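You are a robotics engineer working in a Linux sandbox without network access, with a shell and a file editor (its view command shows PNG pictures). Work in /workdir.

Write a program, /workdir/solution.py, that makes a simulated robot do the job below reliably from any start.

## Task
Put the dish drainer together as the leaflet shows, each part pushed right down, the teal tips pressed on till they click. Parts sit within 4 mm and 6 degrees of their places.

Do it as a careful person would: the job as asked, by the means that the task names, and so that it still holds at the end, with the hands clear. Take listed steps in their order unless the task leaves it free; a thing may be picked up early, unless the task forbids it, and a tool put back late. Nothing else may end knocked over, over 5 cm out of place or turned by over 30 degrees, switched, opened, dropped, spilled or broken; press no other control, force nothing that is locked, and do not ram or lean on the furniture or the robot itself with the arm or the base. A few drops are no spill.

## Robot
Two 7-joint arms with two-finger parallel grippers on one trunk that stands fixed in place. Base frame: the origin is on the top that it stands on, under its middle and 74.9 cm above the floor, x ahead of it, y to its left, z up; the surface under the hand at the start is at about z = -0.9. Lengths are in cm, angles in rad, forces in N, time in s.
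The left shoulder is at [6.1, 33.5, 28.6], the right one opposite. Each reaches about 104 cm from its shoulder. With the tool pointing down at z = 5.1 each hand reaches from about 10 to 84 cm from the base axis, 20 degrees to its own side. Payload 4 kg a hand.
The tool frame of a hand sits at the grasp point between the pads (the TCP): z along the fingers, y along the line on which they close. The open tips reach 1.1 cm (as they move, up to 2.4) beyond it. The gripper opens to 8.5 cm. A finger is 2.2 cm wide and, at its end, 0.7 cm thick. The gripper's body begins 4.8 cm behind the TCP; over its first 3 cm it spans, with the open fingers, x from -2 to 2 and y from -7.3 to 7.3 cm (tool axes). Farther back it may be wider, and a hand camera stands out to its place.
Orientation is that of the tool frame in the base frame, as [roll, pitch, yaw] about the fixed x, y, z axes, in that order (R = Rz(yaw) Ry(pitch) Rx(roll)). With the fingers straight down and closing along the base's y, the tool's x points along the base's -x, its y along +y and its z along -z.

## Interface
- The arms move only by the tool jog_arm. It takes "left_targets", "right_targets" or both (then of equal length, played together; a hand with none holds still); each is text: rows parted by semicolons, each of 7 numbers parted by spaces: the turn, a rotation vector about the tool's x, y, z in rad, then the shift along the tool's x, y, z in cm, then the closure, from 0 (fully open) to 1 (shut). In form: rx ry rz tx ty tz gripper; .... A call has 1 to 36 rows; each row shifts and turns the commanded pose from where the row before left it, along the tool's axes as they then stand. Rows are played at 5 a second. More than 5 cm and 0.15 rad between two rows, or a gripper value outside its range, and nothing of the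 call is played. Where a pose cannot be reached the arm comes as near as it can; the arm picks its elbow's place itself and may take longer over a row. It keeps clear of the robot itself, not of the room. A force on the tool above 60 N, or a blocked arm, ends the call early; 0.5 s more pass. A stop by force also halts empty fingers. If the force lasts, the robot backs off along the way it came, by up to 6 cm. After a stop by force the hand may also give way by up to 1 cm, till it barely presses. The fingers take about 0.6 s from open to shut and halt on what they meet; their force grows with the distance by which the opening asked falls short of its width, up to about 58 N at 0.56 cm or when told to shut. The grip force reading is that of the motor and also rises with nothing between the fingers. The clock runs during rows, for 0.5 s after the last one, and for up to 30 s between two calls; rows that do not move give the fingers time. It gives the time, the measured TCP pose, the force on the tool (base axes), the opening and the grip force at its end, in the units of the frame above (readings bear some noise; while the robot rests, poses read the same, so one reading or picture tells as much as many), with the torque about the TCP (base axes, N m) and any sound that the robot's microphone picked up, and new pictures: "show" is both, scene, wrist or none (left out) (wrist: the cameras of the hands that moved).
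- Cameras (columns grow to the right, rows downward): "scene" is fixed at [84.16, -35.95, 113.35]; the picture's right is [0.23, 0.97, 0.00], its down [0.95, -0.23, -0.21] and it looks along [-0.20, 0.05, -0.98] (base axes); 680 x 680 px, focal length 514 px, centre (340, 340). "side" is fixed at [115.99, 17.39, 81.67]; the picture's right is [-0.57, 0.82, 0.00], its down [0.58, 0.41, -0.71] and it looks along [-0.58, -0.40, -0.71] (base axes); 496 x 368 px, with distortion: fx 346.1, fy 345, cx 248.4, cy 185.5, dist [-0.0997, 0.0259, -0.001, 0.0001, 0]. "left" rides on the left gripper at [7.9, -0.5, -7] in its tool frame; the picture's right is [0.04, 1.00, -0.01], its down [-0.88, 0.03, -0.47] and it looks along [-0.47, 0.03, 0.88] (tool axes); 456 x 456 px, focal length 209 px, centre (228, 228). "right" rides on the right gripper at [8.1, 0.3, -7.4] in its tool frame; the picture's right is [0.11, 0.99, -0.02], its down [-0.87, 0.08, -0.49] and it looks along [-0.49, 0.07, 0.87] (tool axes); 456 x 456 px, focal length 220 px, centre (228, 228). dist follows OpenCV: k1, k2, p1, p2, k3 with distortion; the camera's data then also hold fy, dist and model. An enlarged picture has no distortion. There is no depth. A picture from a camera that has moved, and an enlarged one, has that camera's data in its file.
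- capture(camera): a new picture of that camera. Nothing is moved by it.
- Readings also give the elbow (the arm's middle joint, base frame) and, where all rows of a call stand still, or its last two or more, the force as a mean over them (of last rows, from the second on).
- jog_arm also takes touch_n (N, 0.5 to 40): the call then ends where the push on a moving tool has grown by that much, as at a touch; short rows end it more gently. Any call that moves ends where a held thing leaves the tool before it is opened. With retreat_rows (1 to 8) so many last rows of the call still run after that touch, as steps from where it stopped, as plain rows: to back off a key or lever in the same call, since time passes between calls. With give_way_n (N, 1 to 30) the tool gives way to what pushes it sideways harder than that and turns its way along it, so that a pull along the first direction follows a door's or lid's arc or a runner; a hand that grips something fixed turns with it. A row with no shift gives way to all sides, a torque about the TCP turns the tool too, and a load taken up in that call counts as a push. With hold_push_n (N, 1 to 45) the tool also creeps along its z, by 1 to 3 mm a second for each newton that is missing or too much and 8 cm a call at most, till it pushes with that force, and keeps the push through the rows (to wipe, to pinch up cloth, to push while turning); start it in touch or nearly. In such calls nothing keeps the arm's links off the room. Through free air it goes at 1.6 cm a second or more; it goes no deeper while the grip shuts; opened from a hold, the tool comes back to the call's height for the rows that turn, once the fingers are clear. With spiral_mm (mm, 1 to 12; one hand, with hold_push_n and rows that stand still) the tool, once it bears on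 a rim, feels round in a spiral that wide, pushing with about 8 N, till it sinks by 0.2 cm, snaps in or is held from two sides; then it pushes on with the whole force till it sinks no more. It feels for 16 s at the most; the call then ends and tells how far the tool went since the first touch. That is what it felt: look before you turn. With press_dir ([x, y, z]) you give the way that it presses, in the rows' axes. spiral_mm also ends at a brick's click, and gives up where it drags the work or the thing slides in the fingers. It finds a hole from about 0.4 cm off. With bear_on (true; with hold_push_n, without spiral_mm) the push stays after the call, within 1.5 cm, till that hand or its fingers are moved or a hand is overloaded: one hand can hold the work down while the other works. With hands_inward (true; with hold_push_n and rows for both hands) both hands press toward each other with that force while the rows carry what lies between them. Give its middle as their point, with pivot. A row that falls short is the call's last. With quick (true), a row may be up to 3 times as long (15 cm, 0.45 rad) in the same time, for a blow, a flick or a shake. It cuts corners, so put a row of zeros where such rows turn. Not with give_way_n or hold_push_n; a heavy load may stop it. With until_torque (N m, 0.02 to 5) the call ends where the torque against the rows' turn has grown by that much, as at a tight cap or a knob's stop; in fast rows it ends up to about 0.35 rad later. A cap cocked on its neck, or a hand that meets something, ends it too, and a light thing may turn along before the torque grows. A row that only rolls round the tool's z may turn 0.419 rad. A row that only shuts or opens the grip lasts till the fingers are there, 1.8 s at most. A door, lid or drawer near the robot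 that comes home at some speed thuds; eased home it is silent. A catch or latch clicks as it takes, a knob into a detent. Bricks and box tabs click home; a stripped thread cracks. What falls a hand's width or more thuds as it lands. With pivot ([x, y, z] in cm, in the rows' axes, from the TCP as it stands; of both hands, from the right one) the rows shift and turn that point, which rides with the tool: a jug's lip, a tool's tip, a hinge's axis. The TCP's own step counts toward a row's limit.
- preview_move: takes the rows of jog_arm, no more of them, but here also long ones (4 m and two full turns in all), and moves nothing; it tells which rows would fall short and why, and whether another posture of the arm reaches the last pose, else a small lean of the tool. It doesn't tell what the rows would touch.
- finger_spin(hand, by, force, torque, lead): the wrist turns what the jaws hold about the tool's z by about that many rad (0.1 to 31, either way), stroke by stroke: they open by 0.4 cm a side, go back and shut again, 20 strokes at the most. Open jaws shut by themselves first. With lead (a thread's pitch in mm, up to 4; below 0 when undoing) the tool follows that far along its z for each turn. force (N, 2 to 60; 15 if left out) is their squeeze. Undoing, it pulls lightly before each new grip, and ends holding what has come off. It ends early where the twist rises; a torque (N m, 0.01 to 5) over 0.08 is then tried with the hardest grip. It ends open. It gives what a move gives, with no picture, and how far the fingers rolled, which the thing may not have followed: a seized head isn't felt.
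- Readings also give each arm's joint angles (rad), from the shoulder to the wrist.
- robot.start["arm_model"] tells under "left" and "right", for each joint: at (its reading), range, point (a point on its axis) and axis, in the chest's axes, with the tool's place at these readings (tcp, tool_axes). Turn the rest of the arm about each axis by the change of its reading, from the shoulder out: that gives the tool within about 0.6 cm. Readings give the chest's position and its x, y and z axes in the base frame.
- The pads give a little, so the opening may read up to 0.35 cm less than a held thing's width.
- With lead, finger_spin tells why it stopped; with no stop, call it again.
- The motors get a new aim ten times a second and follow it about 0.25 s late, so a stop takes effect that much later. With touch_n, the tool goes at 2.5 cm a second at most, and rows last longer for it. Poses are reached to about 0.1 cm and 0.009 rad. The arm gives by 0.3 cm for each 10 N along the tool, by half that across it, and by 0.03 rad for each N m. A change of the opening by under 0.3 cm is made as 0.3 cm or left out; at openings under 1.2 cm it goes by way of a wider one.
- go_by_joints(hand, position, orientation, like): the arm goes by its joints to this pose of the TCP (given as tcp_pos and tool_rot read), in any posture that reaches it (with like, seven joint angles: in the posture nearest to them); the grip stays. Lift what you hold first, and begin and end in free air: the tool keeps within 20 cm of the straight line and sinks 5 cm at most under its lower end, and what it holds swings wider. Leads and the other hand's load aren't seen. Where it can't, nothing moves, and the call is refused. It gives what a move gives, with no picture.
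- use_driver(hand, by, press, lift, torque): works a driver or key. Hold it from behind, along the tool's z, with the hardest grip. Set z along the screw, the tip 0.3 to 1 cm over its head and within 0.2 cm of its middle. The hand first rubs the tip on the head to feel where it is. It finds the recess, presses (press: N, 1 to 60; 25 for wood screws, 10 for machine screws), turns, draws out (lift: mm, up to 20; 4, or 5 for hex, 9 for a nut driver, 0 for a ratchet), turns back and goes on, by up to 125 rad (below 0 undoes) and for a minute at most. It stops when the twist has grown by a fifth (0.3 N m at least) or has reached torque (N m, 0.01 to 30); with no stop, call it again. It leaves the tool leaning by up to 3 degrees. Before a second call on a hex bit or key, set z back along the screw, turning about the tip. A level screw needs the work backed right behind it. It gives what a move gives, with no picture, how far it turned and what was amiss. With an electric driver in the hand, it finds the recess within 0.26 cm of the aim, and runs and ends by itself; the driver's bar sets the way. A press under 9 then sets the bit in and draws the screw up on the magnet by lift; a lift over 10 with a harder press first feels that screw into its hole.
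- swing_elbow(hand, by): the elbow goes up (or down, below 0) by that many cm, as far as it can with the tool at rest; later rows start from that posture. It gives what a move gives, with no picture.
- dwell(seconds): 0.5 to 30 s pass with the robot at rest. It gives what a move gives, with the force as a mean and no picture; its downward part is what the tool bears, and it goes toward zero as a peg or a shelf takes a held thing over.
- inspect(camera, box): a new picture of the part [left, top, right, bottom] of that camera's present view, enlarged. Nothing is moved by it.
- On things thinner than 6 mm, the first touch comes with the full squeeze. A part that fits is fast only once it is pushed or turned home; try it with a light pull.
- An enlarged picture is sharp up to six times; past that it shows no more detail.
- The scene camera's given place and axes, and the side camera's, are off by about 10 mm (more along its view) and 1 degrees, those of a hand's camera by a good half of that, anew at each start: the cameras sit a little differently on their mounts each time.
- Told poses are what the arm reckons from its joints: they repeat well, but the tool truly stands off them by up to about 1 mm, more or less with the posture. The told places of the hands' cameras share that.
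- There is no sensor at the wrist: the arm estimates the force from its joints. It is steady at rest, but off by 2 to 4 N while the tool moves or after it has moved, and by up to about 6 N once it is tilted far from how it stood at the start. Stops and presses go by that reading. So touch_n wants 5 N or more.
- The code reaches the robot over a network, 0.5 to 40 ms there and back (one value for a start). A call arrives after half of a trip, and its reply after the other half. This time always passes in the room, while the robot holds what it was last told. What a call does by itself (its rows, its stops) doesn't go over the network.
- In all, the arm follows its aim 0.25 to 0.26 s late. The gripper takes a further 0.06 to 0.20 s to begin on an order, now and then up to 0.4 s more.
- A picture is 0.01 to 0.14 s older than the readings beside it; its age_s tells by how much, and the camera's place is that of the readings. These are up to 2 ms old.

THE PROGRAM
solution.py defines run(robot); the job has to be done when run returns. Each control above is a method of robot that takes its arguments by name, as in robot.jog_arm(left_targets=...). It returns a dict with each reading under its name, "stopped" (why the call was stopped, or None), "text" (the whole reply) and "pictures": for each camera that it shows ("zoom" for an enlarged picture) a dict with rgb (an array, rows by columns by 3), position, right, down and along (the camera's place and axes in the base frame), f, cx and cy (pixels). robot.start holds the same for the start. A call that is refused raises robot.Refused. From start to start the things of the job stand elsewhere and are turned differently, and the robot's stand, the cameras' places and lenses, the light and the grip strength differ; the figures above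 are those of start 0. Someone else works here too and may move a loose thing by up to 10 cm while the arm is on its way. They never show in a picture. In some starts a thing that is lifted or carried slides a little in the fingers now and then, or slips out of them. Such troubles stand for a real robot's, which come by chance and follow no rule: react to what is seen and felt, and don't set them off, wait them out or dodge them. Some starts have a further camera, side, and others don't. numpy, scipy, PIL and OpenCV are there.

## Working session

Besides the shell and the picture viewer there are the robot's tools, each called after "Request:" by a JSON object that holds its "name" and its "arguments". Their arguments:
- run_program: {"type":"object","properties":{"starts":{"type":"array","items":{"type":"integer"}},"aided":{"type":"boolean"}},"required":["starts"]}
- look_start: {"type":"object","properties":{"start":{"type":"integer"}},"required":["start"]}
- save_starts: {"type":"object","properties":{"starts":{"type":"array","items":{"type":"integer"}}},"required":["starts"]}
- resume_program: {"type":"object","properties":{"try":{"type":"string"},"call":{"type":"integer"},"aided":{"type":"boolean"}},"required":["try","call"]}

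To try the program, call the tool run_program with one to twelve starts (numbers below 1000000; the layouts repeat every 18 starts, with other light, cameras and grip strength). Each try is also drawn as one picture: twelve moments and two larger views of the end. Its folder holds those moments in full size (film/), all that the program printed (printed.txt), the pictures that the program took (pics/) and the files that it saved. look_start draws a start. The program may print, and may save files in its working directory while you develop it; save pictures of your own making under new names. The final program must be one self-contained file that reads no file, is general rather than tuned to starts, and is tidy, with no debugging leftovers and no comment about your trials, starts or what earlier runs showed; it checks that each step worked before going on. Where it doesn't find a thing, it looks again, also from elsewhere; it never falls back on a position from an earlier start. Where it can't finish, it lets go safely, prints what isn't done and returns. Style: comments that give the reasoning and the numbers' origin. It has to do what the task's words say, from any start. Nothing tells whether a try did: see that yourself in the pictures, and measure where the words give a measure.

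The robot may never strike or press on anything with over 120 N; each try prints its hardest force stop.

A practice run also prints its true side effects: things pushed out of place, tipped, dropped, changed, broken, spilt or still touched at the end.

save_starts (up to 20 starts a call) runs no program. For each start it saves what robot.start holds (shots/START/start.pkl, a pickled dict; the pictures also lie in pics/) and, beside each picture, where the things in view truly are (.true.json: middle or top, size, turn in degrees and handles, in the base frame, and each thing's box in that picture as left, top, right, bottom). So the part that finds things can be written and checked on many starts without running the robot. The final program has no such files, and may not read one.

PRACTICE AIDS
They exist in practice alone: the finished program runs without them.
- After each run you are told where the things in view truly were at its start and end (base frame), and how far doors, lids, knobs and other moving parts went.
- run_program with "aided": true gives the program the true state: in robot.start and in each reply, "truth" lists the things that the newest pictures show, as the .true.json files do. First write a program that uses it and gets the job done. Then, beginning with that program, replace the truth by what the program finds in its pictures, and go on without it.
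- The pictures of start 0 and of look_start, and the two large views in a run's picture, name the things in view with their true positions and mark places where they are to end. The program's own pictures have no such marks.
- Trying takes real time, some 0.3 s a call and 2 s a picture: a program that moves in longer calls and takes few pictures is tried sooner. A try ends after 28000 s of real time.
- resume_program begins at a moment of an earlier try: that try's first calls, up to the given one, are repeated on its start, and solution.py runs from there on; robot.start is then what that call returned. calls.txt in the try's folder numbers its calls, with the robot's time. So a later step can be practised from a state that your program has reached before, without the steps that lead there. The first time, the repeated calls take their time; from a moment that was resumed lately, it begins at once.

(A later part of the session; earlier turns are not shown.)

```bash
cd /workdir && ls -la . src dev runs | head -100 && wc -l src/*.py dev/*.py && cat dev/build.sh && cat src/a_geometry.py src/b_models.py
```

```text
.:
total 72
drwxr-xr-x  8 agent agent  4096 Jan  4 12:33 .
drwxr-xr-x 22 root  root   4096 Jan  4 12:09 ..
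drwxr-xr-x  2 agent agent  4096 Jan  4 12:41 dev
drwxr-xr-x  2 agent agent  4096 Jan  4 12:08 pics
drwxr-xr-x  8 agent agent  4096 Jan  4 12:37 runs
drwxr-xr-x 39 agent agent  4096 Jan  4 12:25 shots
-rw-r--r--  1 agent agent 40239 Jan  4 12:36 solution.py
drwxr-xr-x  2 agent agent  4096 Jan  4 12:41 src
drwxr-xr-x  3 agent agent  4096 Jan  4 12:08 start0

dev:
total 76
drwxr-xr-x 2 agent agent 4096 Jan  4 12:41 .
drwxr-xr-x 8 agent agent 4096 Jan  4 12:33 ..
-rwxr-xr-x 1 agent agent  305 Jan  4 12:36 build.sh
-rw-r--r-- 1 agent agent 1068 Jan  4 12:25 common.py
-rw-r--r-- 1 agent agent 5340 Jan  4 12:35 dims.py
-rw-r--r-- 1 agent agent  360 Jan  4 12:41 ed.py
-rw-r--r-- 1 agent agent 1585 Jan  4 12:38 hooks.py
-rw-r--r-- 1 agent agent 2717 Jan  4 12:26 leafH.pkl
-rw-r--r-- 1 agent agent  630 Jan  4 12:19 mont.py
-rw-r--r-- 1 agent agent 2064 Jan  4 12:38 off.py
-rw-r--r-- 1 agent agent 1250 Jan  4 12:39 t1.py
-rw-r--r-- 1 agent agent 1355 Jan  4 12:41 t2.py
-rw-r--r-- 1 agent agent 1337 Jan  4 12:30 t_ik.py
-rw-r--r-- 1 agent agent 1615 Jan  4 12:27 x1.py
-rw-r--r-- 1 agent agent  895 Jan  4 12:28 x2.py
-rw-r--r-- 1 agent agent 2469 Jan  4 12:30 x3.py
-rw-r--r-- 1 agent agent 2579 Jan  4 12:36 x4.py
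-rw-r--r-- 1 agent agent 3537 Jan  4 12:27 xlib.py

runs:
total 32
drwxr-xr-x 8 agent agent 4096 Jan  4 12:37 .
drwxr-xr-x 8 agent agent 4096 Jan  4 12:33 ..
drwxr-xr-x 4 agent agent 4096 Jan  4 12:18 002_start0
drwxr-xr-x 4 agent agent 4096 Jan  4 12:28 004_start1
drwxr-xr-x 4 agent agent 4096 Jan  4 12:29 005_start1
drwxr-xr-x 4 agent agent 4096 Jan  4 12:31 006_start1
drwxr-xr-x 4 agent agent 4096 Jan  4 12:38 007_start0
drwxr-xr-x 4 agent agent 4096 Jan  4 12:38 007_start26

src:
total 60
drwxr-xr-x 2 agent agent  4096 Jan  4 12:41 .
drwxr-xr-x 8 agent agent  4096 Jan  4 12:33 ..
-rw-r--r-- 1 agent agent  7649 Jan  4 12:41 a_geometry.py
-rw-r--r-- 1 agent agent  6216 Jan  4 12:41 b_models.py
-rw-r--r-- 1 agent agent  6775 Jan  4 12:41 c_views.py
-rw-r--r-- 1 agent agent  5647 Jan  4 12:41 d_scene.py
-rw-r--r-- 1 agent agent  6047 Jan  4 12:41 e_search.py
-rw-r--r-- 1 agent agent 11407 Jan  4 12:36 f_robot.py
  193 src/a_geometry.py
  122 src/b_models.py
  126 src/c_views.py
  107 src/d_scene.py
   96 src/e_search.py
  235 src/f_robot.py
   25 dev/common.py
   78 dev/dims.py
    8 dev/ed.py
   33 dev/hooks.py
   12 dev/mont.py
   30 dev/off.py
   18 dev/t1.py
   19 dev/t2.py
   30 dev/t_ik.py
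   25 dev/x1.py
   18 dev/x2.py
   45 dev/x3.py
   39 dev/x4.py
   62 dev/xlib.py
 1321 total
#!/bin/bash
# build.sh [extra main]  -> solution.py with dev hooks ; build.sh final -> clean
cd /workdir
if [ "$1" = final ]; then cat src/[0a-z]_*.py | grep -v '^\s*D(' > solution.py
else cat src/[0a-z]_*.py $1 dev/hooks.py > solution.py; fi
python3 -c "import ast;ast.parse(open('solution.py').read())"
import functools
import itertools

import cv2
import numpy as np
from scipy import ndimage
from scipy.spatial.transform import Rotation

# --------------------------------------------------------------------------
# Geometry. Lengths are in cm, angles in rad; a pose is a 4 x 4 matrix.
# --------------------------------------------------------------------------

UP = np.array([0.0, 0.0, 1.0])


def pose(place=(0, 0, 0), turn=(0, 0, 0)):
    """A pose from a place and a rotation vector or matrix."""
    out = np.eye(4)
    turn = np.asarray(turn, float)
    out[:3, :3] = turn if turn.ndim == 2 else cv2.Rodrigues(turn)[0]
    out[:3, 3] = place
    return out


def turned(x=0.0, y=0.0, z=0.0):
    return pose(turn=(x, y, z))


def raised(frame, by):
    return pose((0, 0, by)) @ frame


def inverse(frame):
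    return pose(-frame[:3, :3].T @ frame[:3, 3], frame[:3, :3].T)


def apply(frame, points):
    return np.asarray(points, float) @ frame[:3, :3].T + frame[:3, 3]


def turn_of(frame):
    return Rotation.from_matrix(frame[:3, :3]).as_rotvec()


def yaw_of(frame):
    return np.arctan2(frame[1, 0], frame[0, 0])


def tilt_of(frame):
    return np.arccos(np.clip(frame[2, 2], -1, 1))


def wrap(angle):
    return (angle + np.pi) % (2 * np.pi) - np.pi


def length(vectors):
    return np.linalg.norm(vectors, axis=-1)


def unit(vectors):
    return vectors / np.maximum(length(vectors), 1e-9)[..., None]


# How a solid looks. A HOLE is only a dark disc in the solid listed before it;
# a ROUGH solid hides and obstructs, but its edges are too inexact to be fitted.
LIGHT, WOOD, TEAL, BLACK, HOLE, ROUGH = range(6)
TYPICAL_RGB = np.array([(200, 195, 190), (170, 115, 70), (35, 95, 85), (40, 40, 40), (20, 20, 20), (40, 40, 40)])


def box(low, high, look):
    low, high = np.array(low, float), np.array(high, float)
    return (low + high) / 2, np.eye(3), abs(high - low) / 2, False, look


def rod(start, end, radius, look, half_width=None):
    """A cylinder between two points; with half_width, a bar that wide in x."""
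    start, end = np.array(start, float), np.array(end, float)
    z = unit(end - start)
    y = unit(np.cross(z, [1, 0, 0] if abs(z[0]) < 0.9 else [0, 1, 0]))
    half = np.array([half_width or radius, radius, length(end - start) / 2])
    return (start + end) / 2, np.array([np.cross(y, z), y, z]).T, half, half_width is None, look


class Shape:
    """A union of boxes and cylinders."""

    def __init__(self, centre, axes, half, is_round, look):
        self.centre, self.axes, self.half = centre, axes, half
        self.is_round, self.look = is_round, look

    @classmethod
    def of(cls, solids):
        return cls(*(np.array(column) for column in zip(*solids)))

    @classmethod
    def joined(cls, shapes):
        return cls(*(np.concatenate([getattr(s, name) for s in shapes])
                     for name in ("centre", "axes", "half", "is_round", "look")))

    def __len__(self):
        return len(self.look)

    def at(self, frame, scale=1.0):
        return Shape(apply(frame, self.centre * scale), frame[:3, :3] @ self.axes,
                     self.half * scale, self.is_round, self.look)

    def distance(self, points):
        """Signed distance of each point from the shape."""
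        local = (points[None] - self.centre[:, None]) @ self.axes
        over = abs(local) - self.half[:, None]
        r = self.is_round
        over[r, :, 0] = np.hypot(local[r, :, 0], local[r, :, 1]) - self.half[r, :1]
        over[r, :, 1] = -np.inf
        return (length(np.maximum(over, 0)) + np.minimum(over.max(-1), 0)).min(0)

    def cast(self, eye, rays):
        """For unit rays from one eye: the first solid met (or -1) and how far off."""
        offset = self.centre - eye
        near = (offset ** 2).sum(1)[:, None] - (offset @ rays.T) ** 2 < (self.half ** 2).sum(1)[:, None]
        solid, ray = np.nonzero(near & (self.look != HOLE)[:, None])
        start = -np.einsum("ni,nij->nj", offset, self.axes)[solid]
        way = np.einsum("ni,nij->nj", rays[ray], self.axes[solid]) + 1e-12
        half, r = self.half[solid], self.is_round[solid]
        enter = (-np.sign(way) * half - start) / way
        leave = (np.sign(way) * half - start) / way
        a = (way[r, :2] ** 2).sum(1)
        b = (way[r, :2] * start[r, :2]).sum(1)
        square = b * b - a * ((start[r, :2] ** 2).sum(1) - half[r, 0] ** 2)
        root = np.sign(square) * np.sqrt(abs(square))  # a miss gives an empty span
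        enter[r, :2], leave[r, :2] = ((-b - root) / a)[:, None], ((-b + root) / a)[:, None]
        enter, leave = enter.max(1), leave.min(1)
        hit = (enter < leave) & (enter > 0.5)  # a camera does not see its own housing
        depth = np.full((len(self), len(rays)), np.inf)
        depth[solid[hit], ray[hit]] = enter[hit]
        return np.where(np.isfinite(depth.min(0)), depth.argmin(0), -1), depth.min(0)

    def outline(self, eye, step):
        """Points on the edges that face the eye, about step apart.

        Returns for each: solid, place, tangent, the way off its face, and that face's normal.
        """
        rows = []
        for i, (centre, axes, half) in enumerate(zip(self.centre, self.axes, self.half)):
            edges = _rod_edges if self.is_round[i] else _box_edges
            for edge in edges((eye - centre) @ axes, half, step, self.look[i] == HOLE):
                place, *ways = (np.broadcast_to(v, edge[0].shape) @ axes.T for v in edge)
                rows.append((np.full(len(place), i), place + centre, *ways))
        return [np.concatenate(column) for column in zip(*rows)]

    def skin(self, step):
        """Balls (x, y, z, radius), about step apart, that stand for the shape's surface."""
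        balls = []
        for i in np.nonzero(self.look != HOLE)[0]:
            half = self.half[i]
            radius = half[0] if self.is_round[i] else min(half.min(), step / 2)
            inner = np.maximum(half - radius, 0)
            grid = np.array(list(itertools.product(
                *(np.linspace(-h, h, 1 + int(np.ceil(2 * h / step))) for h in inner))))
            grid = grid[(abs(grid) >= inner - 1e-9).any(1)]
            balls.append(np.c_[grid @ self.axes[i].T + self.centre[i], np.full(len(grid), radius)])
        return np.concatenate(balls)


def _spread(half, step):
    count = max(1, int(2 * half / step))
    return ((np.arange(count) + 0.5) / count * 2 - 1)[:, None] * half


def _box_edges(eye, half, step, _):
    axis = np.eye(3)
    for k, s, t in itertools.product(range(3), (-1, 1), (-1, 1)):
        first, second = s * axis[(k + 1) % 3], t * axis[(k + 2) % 3]
        for face, other in ((first, second), (second, first)):
            if eye @ face > half @ abs(face):
                yield (first + second) * half + _spread(half[k], step) * axis[k], axis[k], other, face


def _rod_edges(eye, half, step, rim_only):
    radius, count = half[0], max(8, int(2 * np.pi * half[0] / step))
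    angle = np.arange(count) * 2 * np.pi / count
    radial = np.c_[np.cos(angle), np.sin(angle), np.zeros(count)]
    for cap in (UP, -UP):
        if eye @ cap > half[2]:
            yield radial * radius + cap * half[2], np.cross(UP, radial), radial, cap
        elif not rim_only:
            front = radial[radial @ eye > radius]
            yield front * radius + cap * half[2], np.cross(UP, front), cap, front
    if length(eye[:2]) > radius and not rim_only:
        for side in (-1, 1):
            a = np.arctan2(eye[1], eye[0]) + side * np.arccos(radius / length(eye[:2]))
            out = np.array([np.cos(a), np.sin(a), 0])
            yield out * radius + _spread(half[2], step) * UP, UP, out, out


# --------------------------------------------------------------------------
# The kit and the hand. The measures were taken from enlarged pictures and are
# given for a base 30 cm long; the whole kit shares one scale, found at run time.
# Each thing's origin is in the middle of its foot, with z up.
# --------------------------------------------------------------------------

FLOOR = 1.4                                         # the base's inner floor, which all parts stand on
HOOP_XS = [-12.8 + 2.8 * i for i in range(6)]       # its six pairs of hoop sockets
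HOOP_Y, HOOP_SPAN, WIRE = 3.0, 4.0, 0.4             # their middle line, half span and the wire's radius
PEG_XS, PEG_Y = [-12.0 + 5.5 * i for i in range(4)], -6.6
SEAT_X, SEAT_Y = 10.0, 3.0                          # the frame that takes the holder
HOLDER_FLOOR, PEG_SHOULDER, TRAY_FLOOR = 0.3, 8.5, 0.45
HEIGHT = {"low hoop": 6.9, "tall hoop": 10.4, "holder": 8.5, "divider": 10.55, "peg": 9.35, "tip": 1.8}


def _socket(x, y, foot, top, bore, outer, look):
    """A sleeve; its dark bore begins under a chamfer 1.2 mm deep."""
    return [rod((x, y, foot), (x, y, top), outer, look), rod((x, y, foot), (x, y, top - 0.12), bore, HOLE)]


def _walls(x, y, half_x, half_y, thick, foot, top, look):
    return [wall for s in (-1, 1) for wall in (
        box((x - half_x, y + s * half_y, foot), (x + half_x, y + s * (half_y - thick), top), look),
        box((x + s * half_x, y - half_y + thick, foot), (x + s * (half_x - thick), y + half_y - thick, top), look))]


def _base():
    solids = [box((-15, -10, 0), (15, 10, FLOOR), LIGHT)]
    solids += _walls(0, 0, 14.97, 9.97, 0.4, FLOOR, 1.87, LIGHT)
    solids += _walls(SEAT_X, SEAT_Y, 3.15, 4.85, 0.28, FLOOR, 2.56, LIGHT)
    for x, side in itertools.product(HOOP_XS, (-1, 1)):
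        solids += _socket(x, HOOP_Y + side * HOOP_SPAN, FLOOR, 3.0, 0.42, 0.8, LIGHT)
    for x in PEG_XS:
        solids += _socket(x, PEG_Y, FLOOR, 3.2, 0.62, 1.0, LIGHT)
    return solids


def _tray(half_x, half_y):
    return [box((-half_x, -half_y, 0), (half_x, half_y, TRAY_FLOOR), WOOD),
            *_walls(0, 0, half_x, half_y, 0.5, TRAY_FLOOR, 1.4, WOOD)]


def _hoop_tray():
    return _tray(10.5, 11.15) + [solid for x in (-6.2, 0, 6.2) for y in (-9.3, -1.3, 1.3, 9.3)
                                 for solid in _socket(x, y, TRAY_FLOOR, 2.2, 0.45, 0.8, WOOD)]


def _peg_tray():
    return (_tray(10.65, 11.25) + _walls(5.4, -7.0, 3.1, 0.6, 0.3, TRAY_FLOOR, 2.8, WOOD)
            + [solid for y in (-7.5, -2.5, 2.5, 7.5) for solid in _socket(-7.1, y, TRAY_FLOOR, 2.4, 0.65, 1.0, WOOD)])


def _hoop(height, look):
    bend, angle = 1.6, np.linspace(0, np.pi / 2, 5)
    corner = np.c_[HOOP_SPAN - bend + bend * np.cos(angle), 0 * angle, height - WIRE - bend + bend * np.sin(angle)]
    line = np.r_[[[HOOP_SPAN, 0, 0]], corner, corner[::-1] * [-1, 1, 1], [[-HOOP_SPAN, 0, 0]]]
    return [rod(start, end, WIRE, look) for start, end in zip(line, line[1:])]


def _holder():
    ribs = [box((s * 2.52, t * 0.26, HOLDER_FLOOR), (s * 2.12, t * 0.53, 7.83), TEAL)
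            for s in (-1, 1) for t in (-1, 1)]
    return (_walls(0, 0, 2.8, 4.5, 0.28, 0, HEIGHT["holder"], TEAL) + ribs
            + [box((-2.52, -4.22, 0), (2.52, 4.22, HOLDER_FLOOR), TEAL)])


SHAPES = {kind: Shape.of(solids) for kind, solids in {
    "base": _base(),
    "hoop tray": _hoop_tray(),
    "peg tray": _peg_tray(),
    "low hoop": _hoop(HEIGHT["low hoop"], TEAL),
    "tall hoop": _hoop(HEIGHT["tall hoop"], BLACK),
    "holder": _holder(),
    "divider": [box((-2.45, -0.2, 0), (2.45, 0.2, 8.2), BLACK),
                box((-1.37, -0.2, 8.2), (1.37, 0.2, HEIGHT["divider"]), BLACK)],
    "peg": [rod((0, 0, 0), (0, 0, PEG_SHOULDER), 0.6, BLACK),
            rod((0, 0, PEG_SHOULDER), (0, 0, HEIGHT["peg"]), 0.39, BLACK)],
    "tip": [rod((0, 0, 0), (0, 0, 1.4), 0.85, TEAL), rod((0, 0, 1.4), (0, 0, HEIGHT["tip"]), 0.5, TEAL)],
    # The wide open finger tips in the tool frame: black rubber on a grey plate.
    "pads": [box((-1.1, s * inner, -2.64), (1.1, s * outer, 1.11), look)
             for s in (-1, 1) for inner, outer, look in ((4.265, 4.465, BLACK), (4.465, 5.0, LIGHT))],
}.items()}


def finger_reach(opening):
    """How far the finger tips stand beyond the TCP: they swing on links 5.75 cm long."""
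    return np.sqrt(5.75 ** 2 - (opening / 2 - 0.57) ** 2) - 3.3


def hand_shape(opening, camera):
    """Gripper, cameras and wrist in the tool frame; camera is the hand camera's pose in it."""
    pad, tip = opening / 2, finger_reach(opening)
    swing = np.arcsin(3.7 / 5.75) - np.arcsin((pad - 0.57) / 5.75)
    knuckle = np.array([0, pad + 0.75, tip - 4.45])
    outer = knuckle + [0, 1.8, -0.65]
    crank = apply(pose((0, 3.06, -8.35), (swing, 0, 0)), [0, 3.15, -0.41])
    solids = []
    for s in (np.array([1, 1, 1]), np.array([1, -1, 1])):
        solids += [box(s * [-1.1, pad, tip - 3.75], s * [1.1, pad + 0.8, tip], ROUGH),
                   box(s * [-0.8, pad + 0.5, tip - 4.4], s * [0.8, pad + 1.45, tip - 0.6], ROUGH),
                   rod(s * [0, 1.32, -7.75], s * (knuckle + [0, 0, 0.5]), 0.65, ROUGH, 1.95),
                   rod(s * knuckle, s * (outer + [0, 0.5, -0.2]), 0.65, ROUGH, 1.5),
                   rod(s * outer, s * (crank + 0.12 * (crank - outer)), 0.65, ROUGH, 1.6)]
    housing = apply(camera, [[0, 0, -0.2], [0, 0, -3.2]])
    return Shape.of(solids + [
        box((-1.6, -2.8, -8.5), (1.6, 2.8, -4.8), ROUGH),           # palm
        rod((0, 0, -8.3), (0, 0, -31), 3.9, ROUGH),                 # body and wrist
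        rod(*housing, 1.6, ROUGH, 1.6),
        rod(housing[1], (3, 0, -11), 0.8, ROUGH),                   # the camera's bracket
        box((3, -4.8, -15.8), (8.2, 4.8, -12), ROUGH),              # sensor head above it
        box((-5.7, -2.5, -10.5), (-3, 2.5, -6.4), ROUGH)])          # box on the far side


class Thing:
    """A part of the kit, the base or a tray, where it is believed to be."""

    def __init__(self, kind, frame):
        self.kind, self.frame = kind, frame
        self.hand = None    # while a hand holds it, frame is relative to that hand's tool
        self.place = None   # the Place it sits in, once it is fitted
```

```bash
cd /workdir && cat src/c_views.py src/d_scene.py
```

```text
# --------------------------------------------------------------------------
# Pictures, and fitting a shape to the edges in them.
# --------------------------------------------------------------------------

class View:
    """A picture with its camera.

    mounts maps each camera to the correction of its told pose. All views share it, so a
    better calibration also improves the pictures taken before.
    """

    def __init__(self, picture, camera, mounts, tools, robot):
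        self.rgb = cv2.GaussianBlur(np.asarray(picture["rgb"], np.float32), (0, 0), 0.8)
        axes = np.array([picture["right"], picture["down"], picture["along"]], float).T
        self.told = pose(picture["position"], Rotation.from_matrix(axes).as_matrix())
        self.f, self.middle = picture["f"], np.array([picture["cx"], picture["cy"]], float)
        self.camera, self.mounts = camera, mounts
        self.tools, self.robot = tools, robot   # the tools' poses and the robot's shape at that time
        self.station = (camera, *np.round(picture["position"]))
        self.shift = np.eye(4)

    @property
    def frame(self):
        return self.told @ self.mounts[self.camera] @ self.shift

    @property
    def eye(self):
        return self.frame[:3, 3]

    def project(self, points):
        """Array coordinates (column, row) of points; a pixel's middle is at +0.5."""
        local = apply(inverse(self.frame), points)
        return local[..., :2] / np.maximum(local[..., 2:], 1e-3) * self.f + self.middle - 0.5

    def rays(self, pixels):
        flat = (pixels + 0.5 - self.middle) / self.f
        return unit(np.c_[flat, np.ones(len(flat))] @ self.frame[:3, :3].T)

    def pixel_at(self, points):
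        """What a pixel spans at these points, in cm."""
        return np.median(length(points - self.eye)) / self.f

    def holds(self, pixels, margin=0):
        return ((pixels >= margin) & (pixels <= np.array(self.rgb.shape[1::-1]) - 1 - margin)).all(-1)

    def sample(self, pixels):
        """The colours at a 2-D array of pixels."""
        return cv2.remap(self.rgb, pixels.astype(np.float32), None, cv2.INTER_LINEAR, borderMode=cv2.BORDER_REPLICATE)

    def log_rgb(self):
        """Log colours, in which shade is only an offset; NaN where the robot is in the way."""
        rows, columns = self.rgb.shape[:2]
        grid = (np.indices((60, 60)).reshape(2, -1).T[:, ::-1] + 0.5) * [columns / 60, rows / 60]
        hidden = (self.robot.cast(self.eye, self.rays(grid))[0] >= 0).reshape(60, 60)
        hidden = cv2.resize(ndimage.binary_dilation(hidden).astype(np.uint8), (columns, rows))
        return np.where(hidden[..., None], np.float32("nan"), np.log(self.rgb + 10))


class Edges:
    """The edges of a placed shape that should show from an eye, and where a view does show them."""

    def __init__(self, shape, others, eye, step, view=None):
        solid, place, tangent, off_face, normal = shape.outline(eye, step)
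        keep = (shape.look[solid] != ROUGH) & (view.holds(view.project(place), 5) if view else True)
        solid, place, tangent, off_face, normal = (a[keep] for a in (solid, place, tangent, off_face, normal))
        out = unit(np.cross(tangent, place - eye))
        out *= np.sign((out * off_face).sum(1))[:, None]

        # A ray just inside an edge tells whether it is in sight, one just outside what lies behind it.
        scene = Shape.joined([shape, *others])
        inner, _ = scene.cast(eye, unit(place - 0.03 * out - eye))
        past = unit(place + 0.06 * out - eye)
        outer, depth = scene.cast(eye, past)
        look, behind = shape.look[solid], np.where(outer < 0, LIGHT, scene.look[outer])
        seen = inner == solid - (look == HOLE)
        drop = place[:, 2] - (eye[2] + np.minimum(depth, 1e4) * past[:, 2])
        free = (depth > length(place - eye) - 0.1) & (behind != ROUGH)
        # Within one colour only the rim of an upward face shows, as the light comes from above.
        rim = (look == behind) & (normal[:, 2] > 0.99) & (drop > 0.02) & (look != BLACK)
        keep = seen & ((look == HOLE) | rim | (free & (look != behind) & (look != LIGHT)))

        # Each edge is sought in the colour channel in which its two sides differ most.
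        change = np.log(TYPICAL_RGB[behind[keep]] / TYPICAL_RGB[look[keep]]) - [0, 1e-3, 0]
        self.channel = abs(change).argmax(1)
        self.sign = np.sign(change[np.arange(len(change)), self.channel])
        self.place, self.tangent, self.out, self.rim = place[keep], tangent[keep], out[keep], rim[keep]
        self.view, self.solid = view, solid[keep]

    def __len__(self):
        return len(self.place)

    def slope(self, frame):
        """How far each edge moves outward per unit shift along, and turn about, a frame's axes."""
        return np.c_[self.out @ frame[:3, :3], np.cross(self.place - frame[:3, 3], self.out) @ frame[:3, :3]]

    def scan(self, reach):
        """Contrast across each edge, out to reach cm either way. Returns offsets and contrasts."""
        view = self.view
        at = view.project(self.place)
        along = unit(view.project(self.place + 0.01 * self.tangent) - at)
        across = (view.project(self.place + 0.01 * self.out) - at) / 0.01
        across -= (across * along).sum(1)[:, None] * along
        pitch = 0.7 / np.median(length(across))  # cm for 0.7 px
        count = int(reach / pitch) + 4
        offsets = np.arange(-count, count + 1) * pitch
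        line = at[:, None] + offsets[:, None] * across[:, None]
        profile = sum(view.sample(line + k * along[:, None]) for k in (-2, 0, 2)) / 3
        profile = profile[np.arange(len(at)), :, self.channel]
        rise = (profile[:, 4:] - profile[:, :-4]) * self.sign[:, None]
        # Contrast relative to the brightness nearby, so that shade and sun count alike.
        level = ndimage.maximum_filter1d(profile, 15, axis=1)[:, 2:-2] + 15
        return offsets[2:-2], rise / level * view.holds(line[:, 2:-2], 2)

    def measure(self, reach):
        """How far out each edge truly lies (cm), and how clear it is (0 to 1)."""
        offsets, contrast = self.scan(reach)
        left, here, right = contrast[:, :-2], contrast[:, 1:-1], contrast[:, 2:]
        faint = np.where(self.rim, 0.04, 0.10)[:, None]
        clear = np.where((here > left) & (here >= right) & (here > faint / 2), here / (abs(here) + faint), 0)
        best = (clear * np.exp(-(offsets[1:-1] / max(reach, offsets[-2])) ** 2)).argmax(1)
        left, here, right, clear = (a[np.arange(len(best)), best] for a in (left, here, right, clear))
        between = 0.5 * (right - left) / np.maximum(2 * here - left - right, 1e-6)
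        return offsets[1 + best] + np.clip(between, -1, 1) * (offsets[1] - offsets[0]), clear


# --------------------------------------------------------------------------
# What is believed about the table, and how pictures correct it.
# --------------------------------------------------------------------------

def leeway(across, up, tilt, yaw, about=None):
    """How far a pose may be off: six deviations, in a frame given relative to the thing."""
    return np.array([across, across, up, tilt, tilt, yaw]), np.eye(4) if about is None else about


class Scene:
    def __init__(self):
        self.things = []
        self.scale = 1.0
        self.mounts = {camera: np.eye(4) for camera in ("left", "right", "scene", "side")}
        self.brackets = {}  # each hand camera's told pose in its tool frame

    def all(self, *kinds):
        return [thing for thing in self.things if thing.kind in kinds]

    def hand(self, side, opening):
        return hand_shape(opening, self.brackets[side] @ self.mounts[side])

    @staticmethod
    def frame_in(thing, view):
        return view.tools[thing.hand] @ thing.frame if thing.hand else thing.frame

    def shape(self, thing, frame=None):
        scale = 1.0 if thing.kind == "pads" else self.scale
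        return SHAPES[thing.kind].at(thing.frame if frame is None else frame, scale)

    def edges(self, thing, view):
        shapes = [self.shape(t, self.frame_in(t, view)) for t in [thing] + [t for t in self.things if t is not thing]]
        step = max(5 * view.pixel_at(shapes[0].centre), 0.15)
        return Edges(shapes[0], shapes[1:] + [view.robot] * (thing.kind != "pads"), view.eye, step, view)

    def fit(self, free, views, reaches, sway=0.0, mount=None, scale=False):
        """Move things until their edges lie on those in the views (robust least squares).

        free maps each thing to its leeway, or to None if it only serves as a reference.
        reaches are the distances, round by round, out to which edges are sought.
        sway lets each camera station but the first shift by about that much: the arms'
        own reckoning is off by a millimetre. mount is (camera, deviations), to calibrate it.
        Returns for each thing the share of its edges that were found, and their number.
        """
        deviations = {thing: spec[0] for thing, spec in free.items() if spec}
        if sway:
            deviations.update({view.station: np.repeat([sway, sway / 100], 3) for view in views
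                               if mount or view.station != views[0].station})
        if mount:
            deviations["mount"] = mount[1]
        if scale:
            deviations["scale"] = np.full(6, 0.03)
        column = {key: slice(6 * i, 6 * i + 6) for i, key in enumerate(deviations)}
        prior = np.concatenate([[], *deviations.values()]) ** -2.0
        total = np.zeros(len(prior))
        # A camera's corrections count from its told pose, a thing's from where it was believed to be.
        so_far = {view.station: view.shift for view in views} | ({"mount": self.mounts[mount[0]]} if mount else {})
        for key in so_far.keys() & column.keys():
            total[column[key]] = np.r_[so_far[key][:3, 3], turn_of(so_far[key])]
        for reach in reaches:
            matrix, vector = np.diag(prior), -prior * total
            for view, (thing, spec) in itertools.product(views, free.items()):
                edges = self.edges(thing, view)
                if len(edges) < 6:
                    continue
                miss, clear = edges.measure(reach)
                # Neighbouring points err alike, so a picture counts as 40 points at most.
                weight = (clear / (1 + (miss / (0.3 * reach + 0.5 * view.pixel_at(edges.place))) ** 2)
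                          / (0.01 + 0.1 * reach) ** 2 / max(1, len(edges) / 40))
                slope = np.zeros((len(edges), len(prior)))
                frame = self.frame_in(thing, view)
                if spec:
                    slope[:, column[thing]] = edges.slope(frame @ spec[1])
                if view.station in column:
                    slope[:, column[view.station]] = -edges.slope(view.frame)
                if mount and view.camera == mount[0]:
                    slope[:, column["mount"]] = -edges.slope(view.frame)
                if scale and spec:
                    slope[:, column["scale"].start] = ((edges.place - frame[:3, 3]) * edges.out).sum(1)
                matrix += slope.T @ (slope * weight[:, None])
                vector += slope.T @ (miss * weight)
            step = np.linalg.solve(matrix, vector)
            total += step
            moves = {key: pose(*step[part].reshape(2, 3)) for key, part in column.items()}
            for thing, spec in free.items():
                if spec:
                    thing.frame = thing.frame @ spec[1] @ moves[thing] @ inverse(spec[1])
            for view in views:
                view.shift = view.shift @ moves.get(view.station, np.eye(4))
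            if mount:
                self.mounts[mount[0]] = self.mounts[mount[0]] @ moves["mount"]
            if scale:
                self.scale *= 1 + step[column["scale"].start]
        return {thing: self.match(thing, views) for thing in free}

    def match(self, thing, views):
        """The share of a thing's edges that the views show within 0.6 mm, and their number."""
        found = [np.zeros(0)]
        for view in views:
            edges = self.edges(thing, view)
            if len(edges):
                miss, clear = edges.measure(0.15)
                found.append((clear > 0.4) & (abs(miss) < max(0.06, 0.8 * view.pixel_at(edges.place))))
        found = np.concatenate(found)
        return found.sum() / max(len(found), 1), len(found)
```

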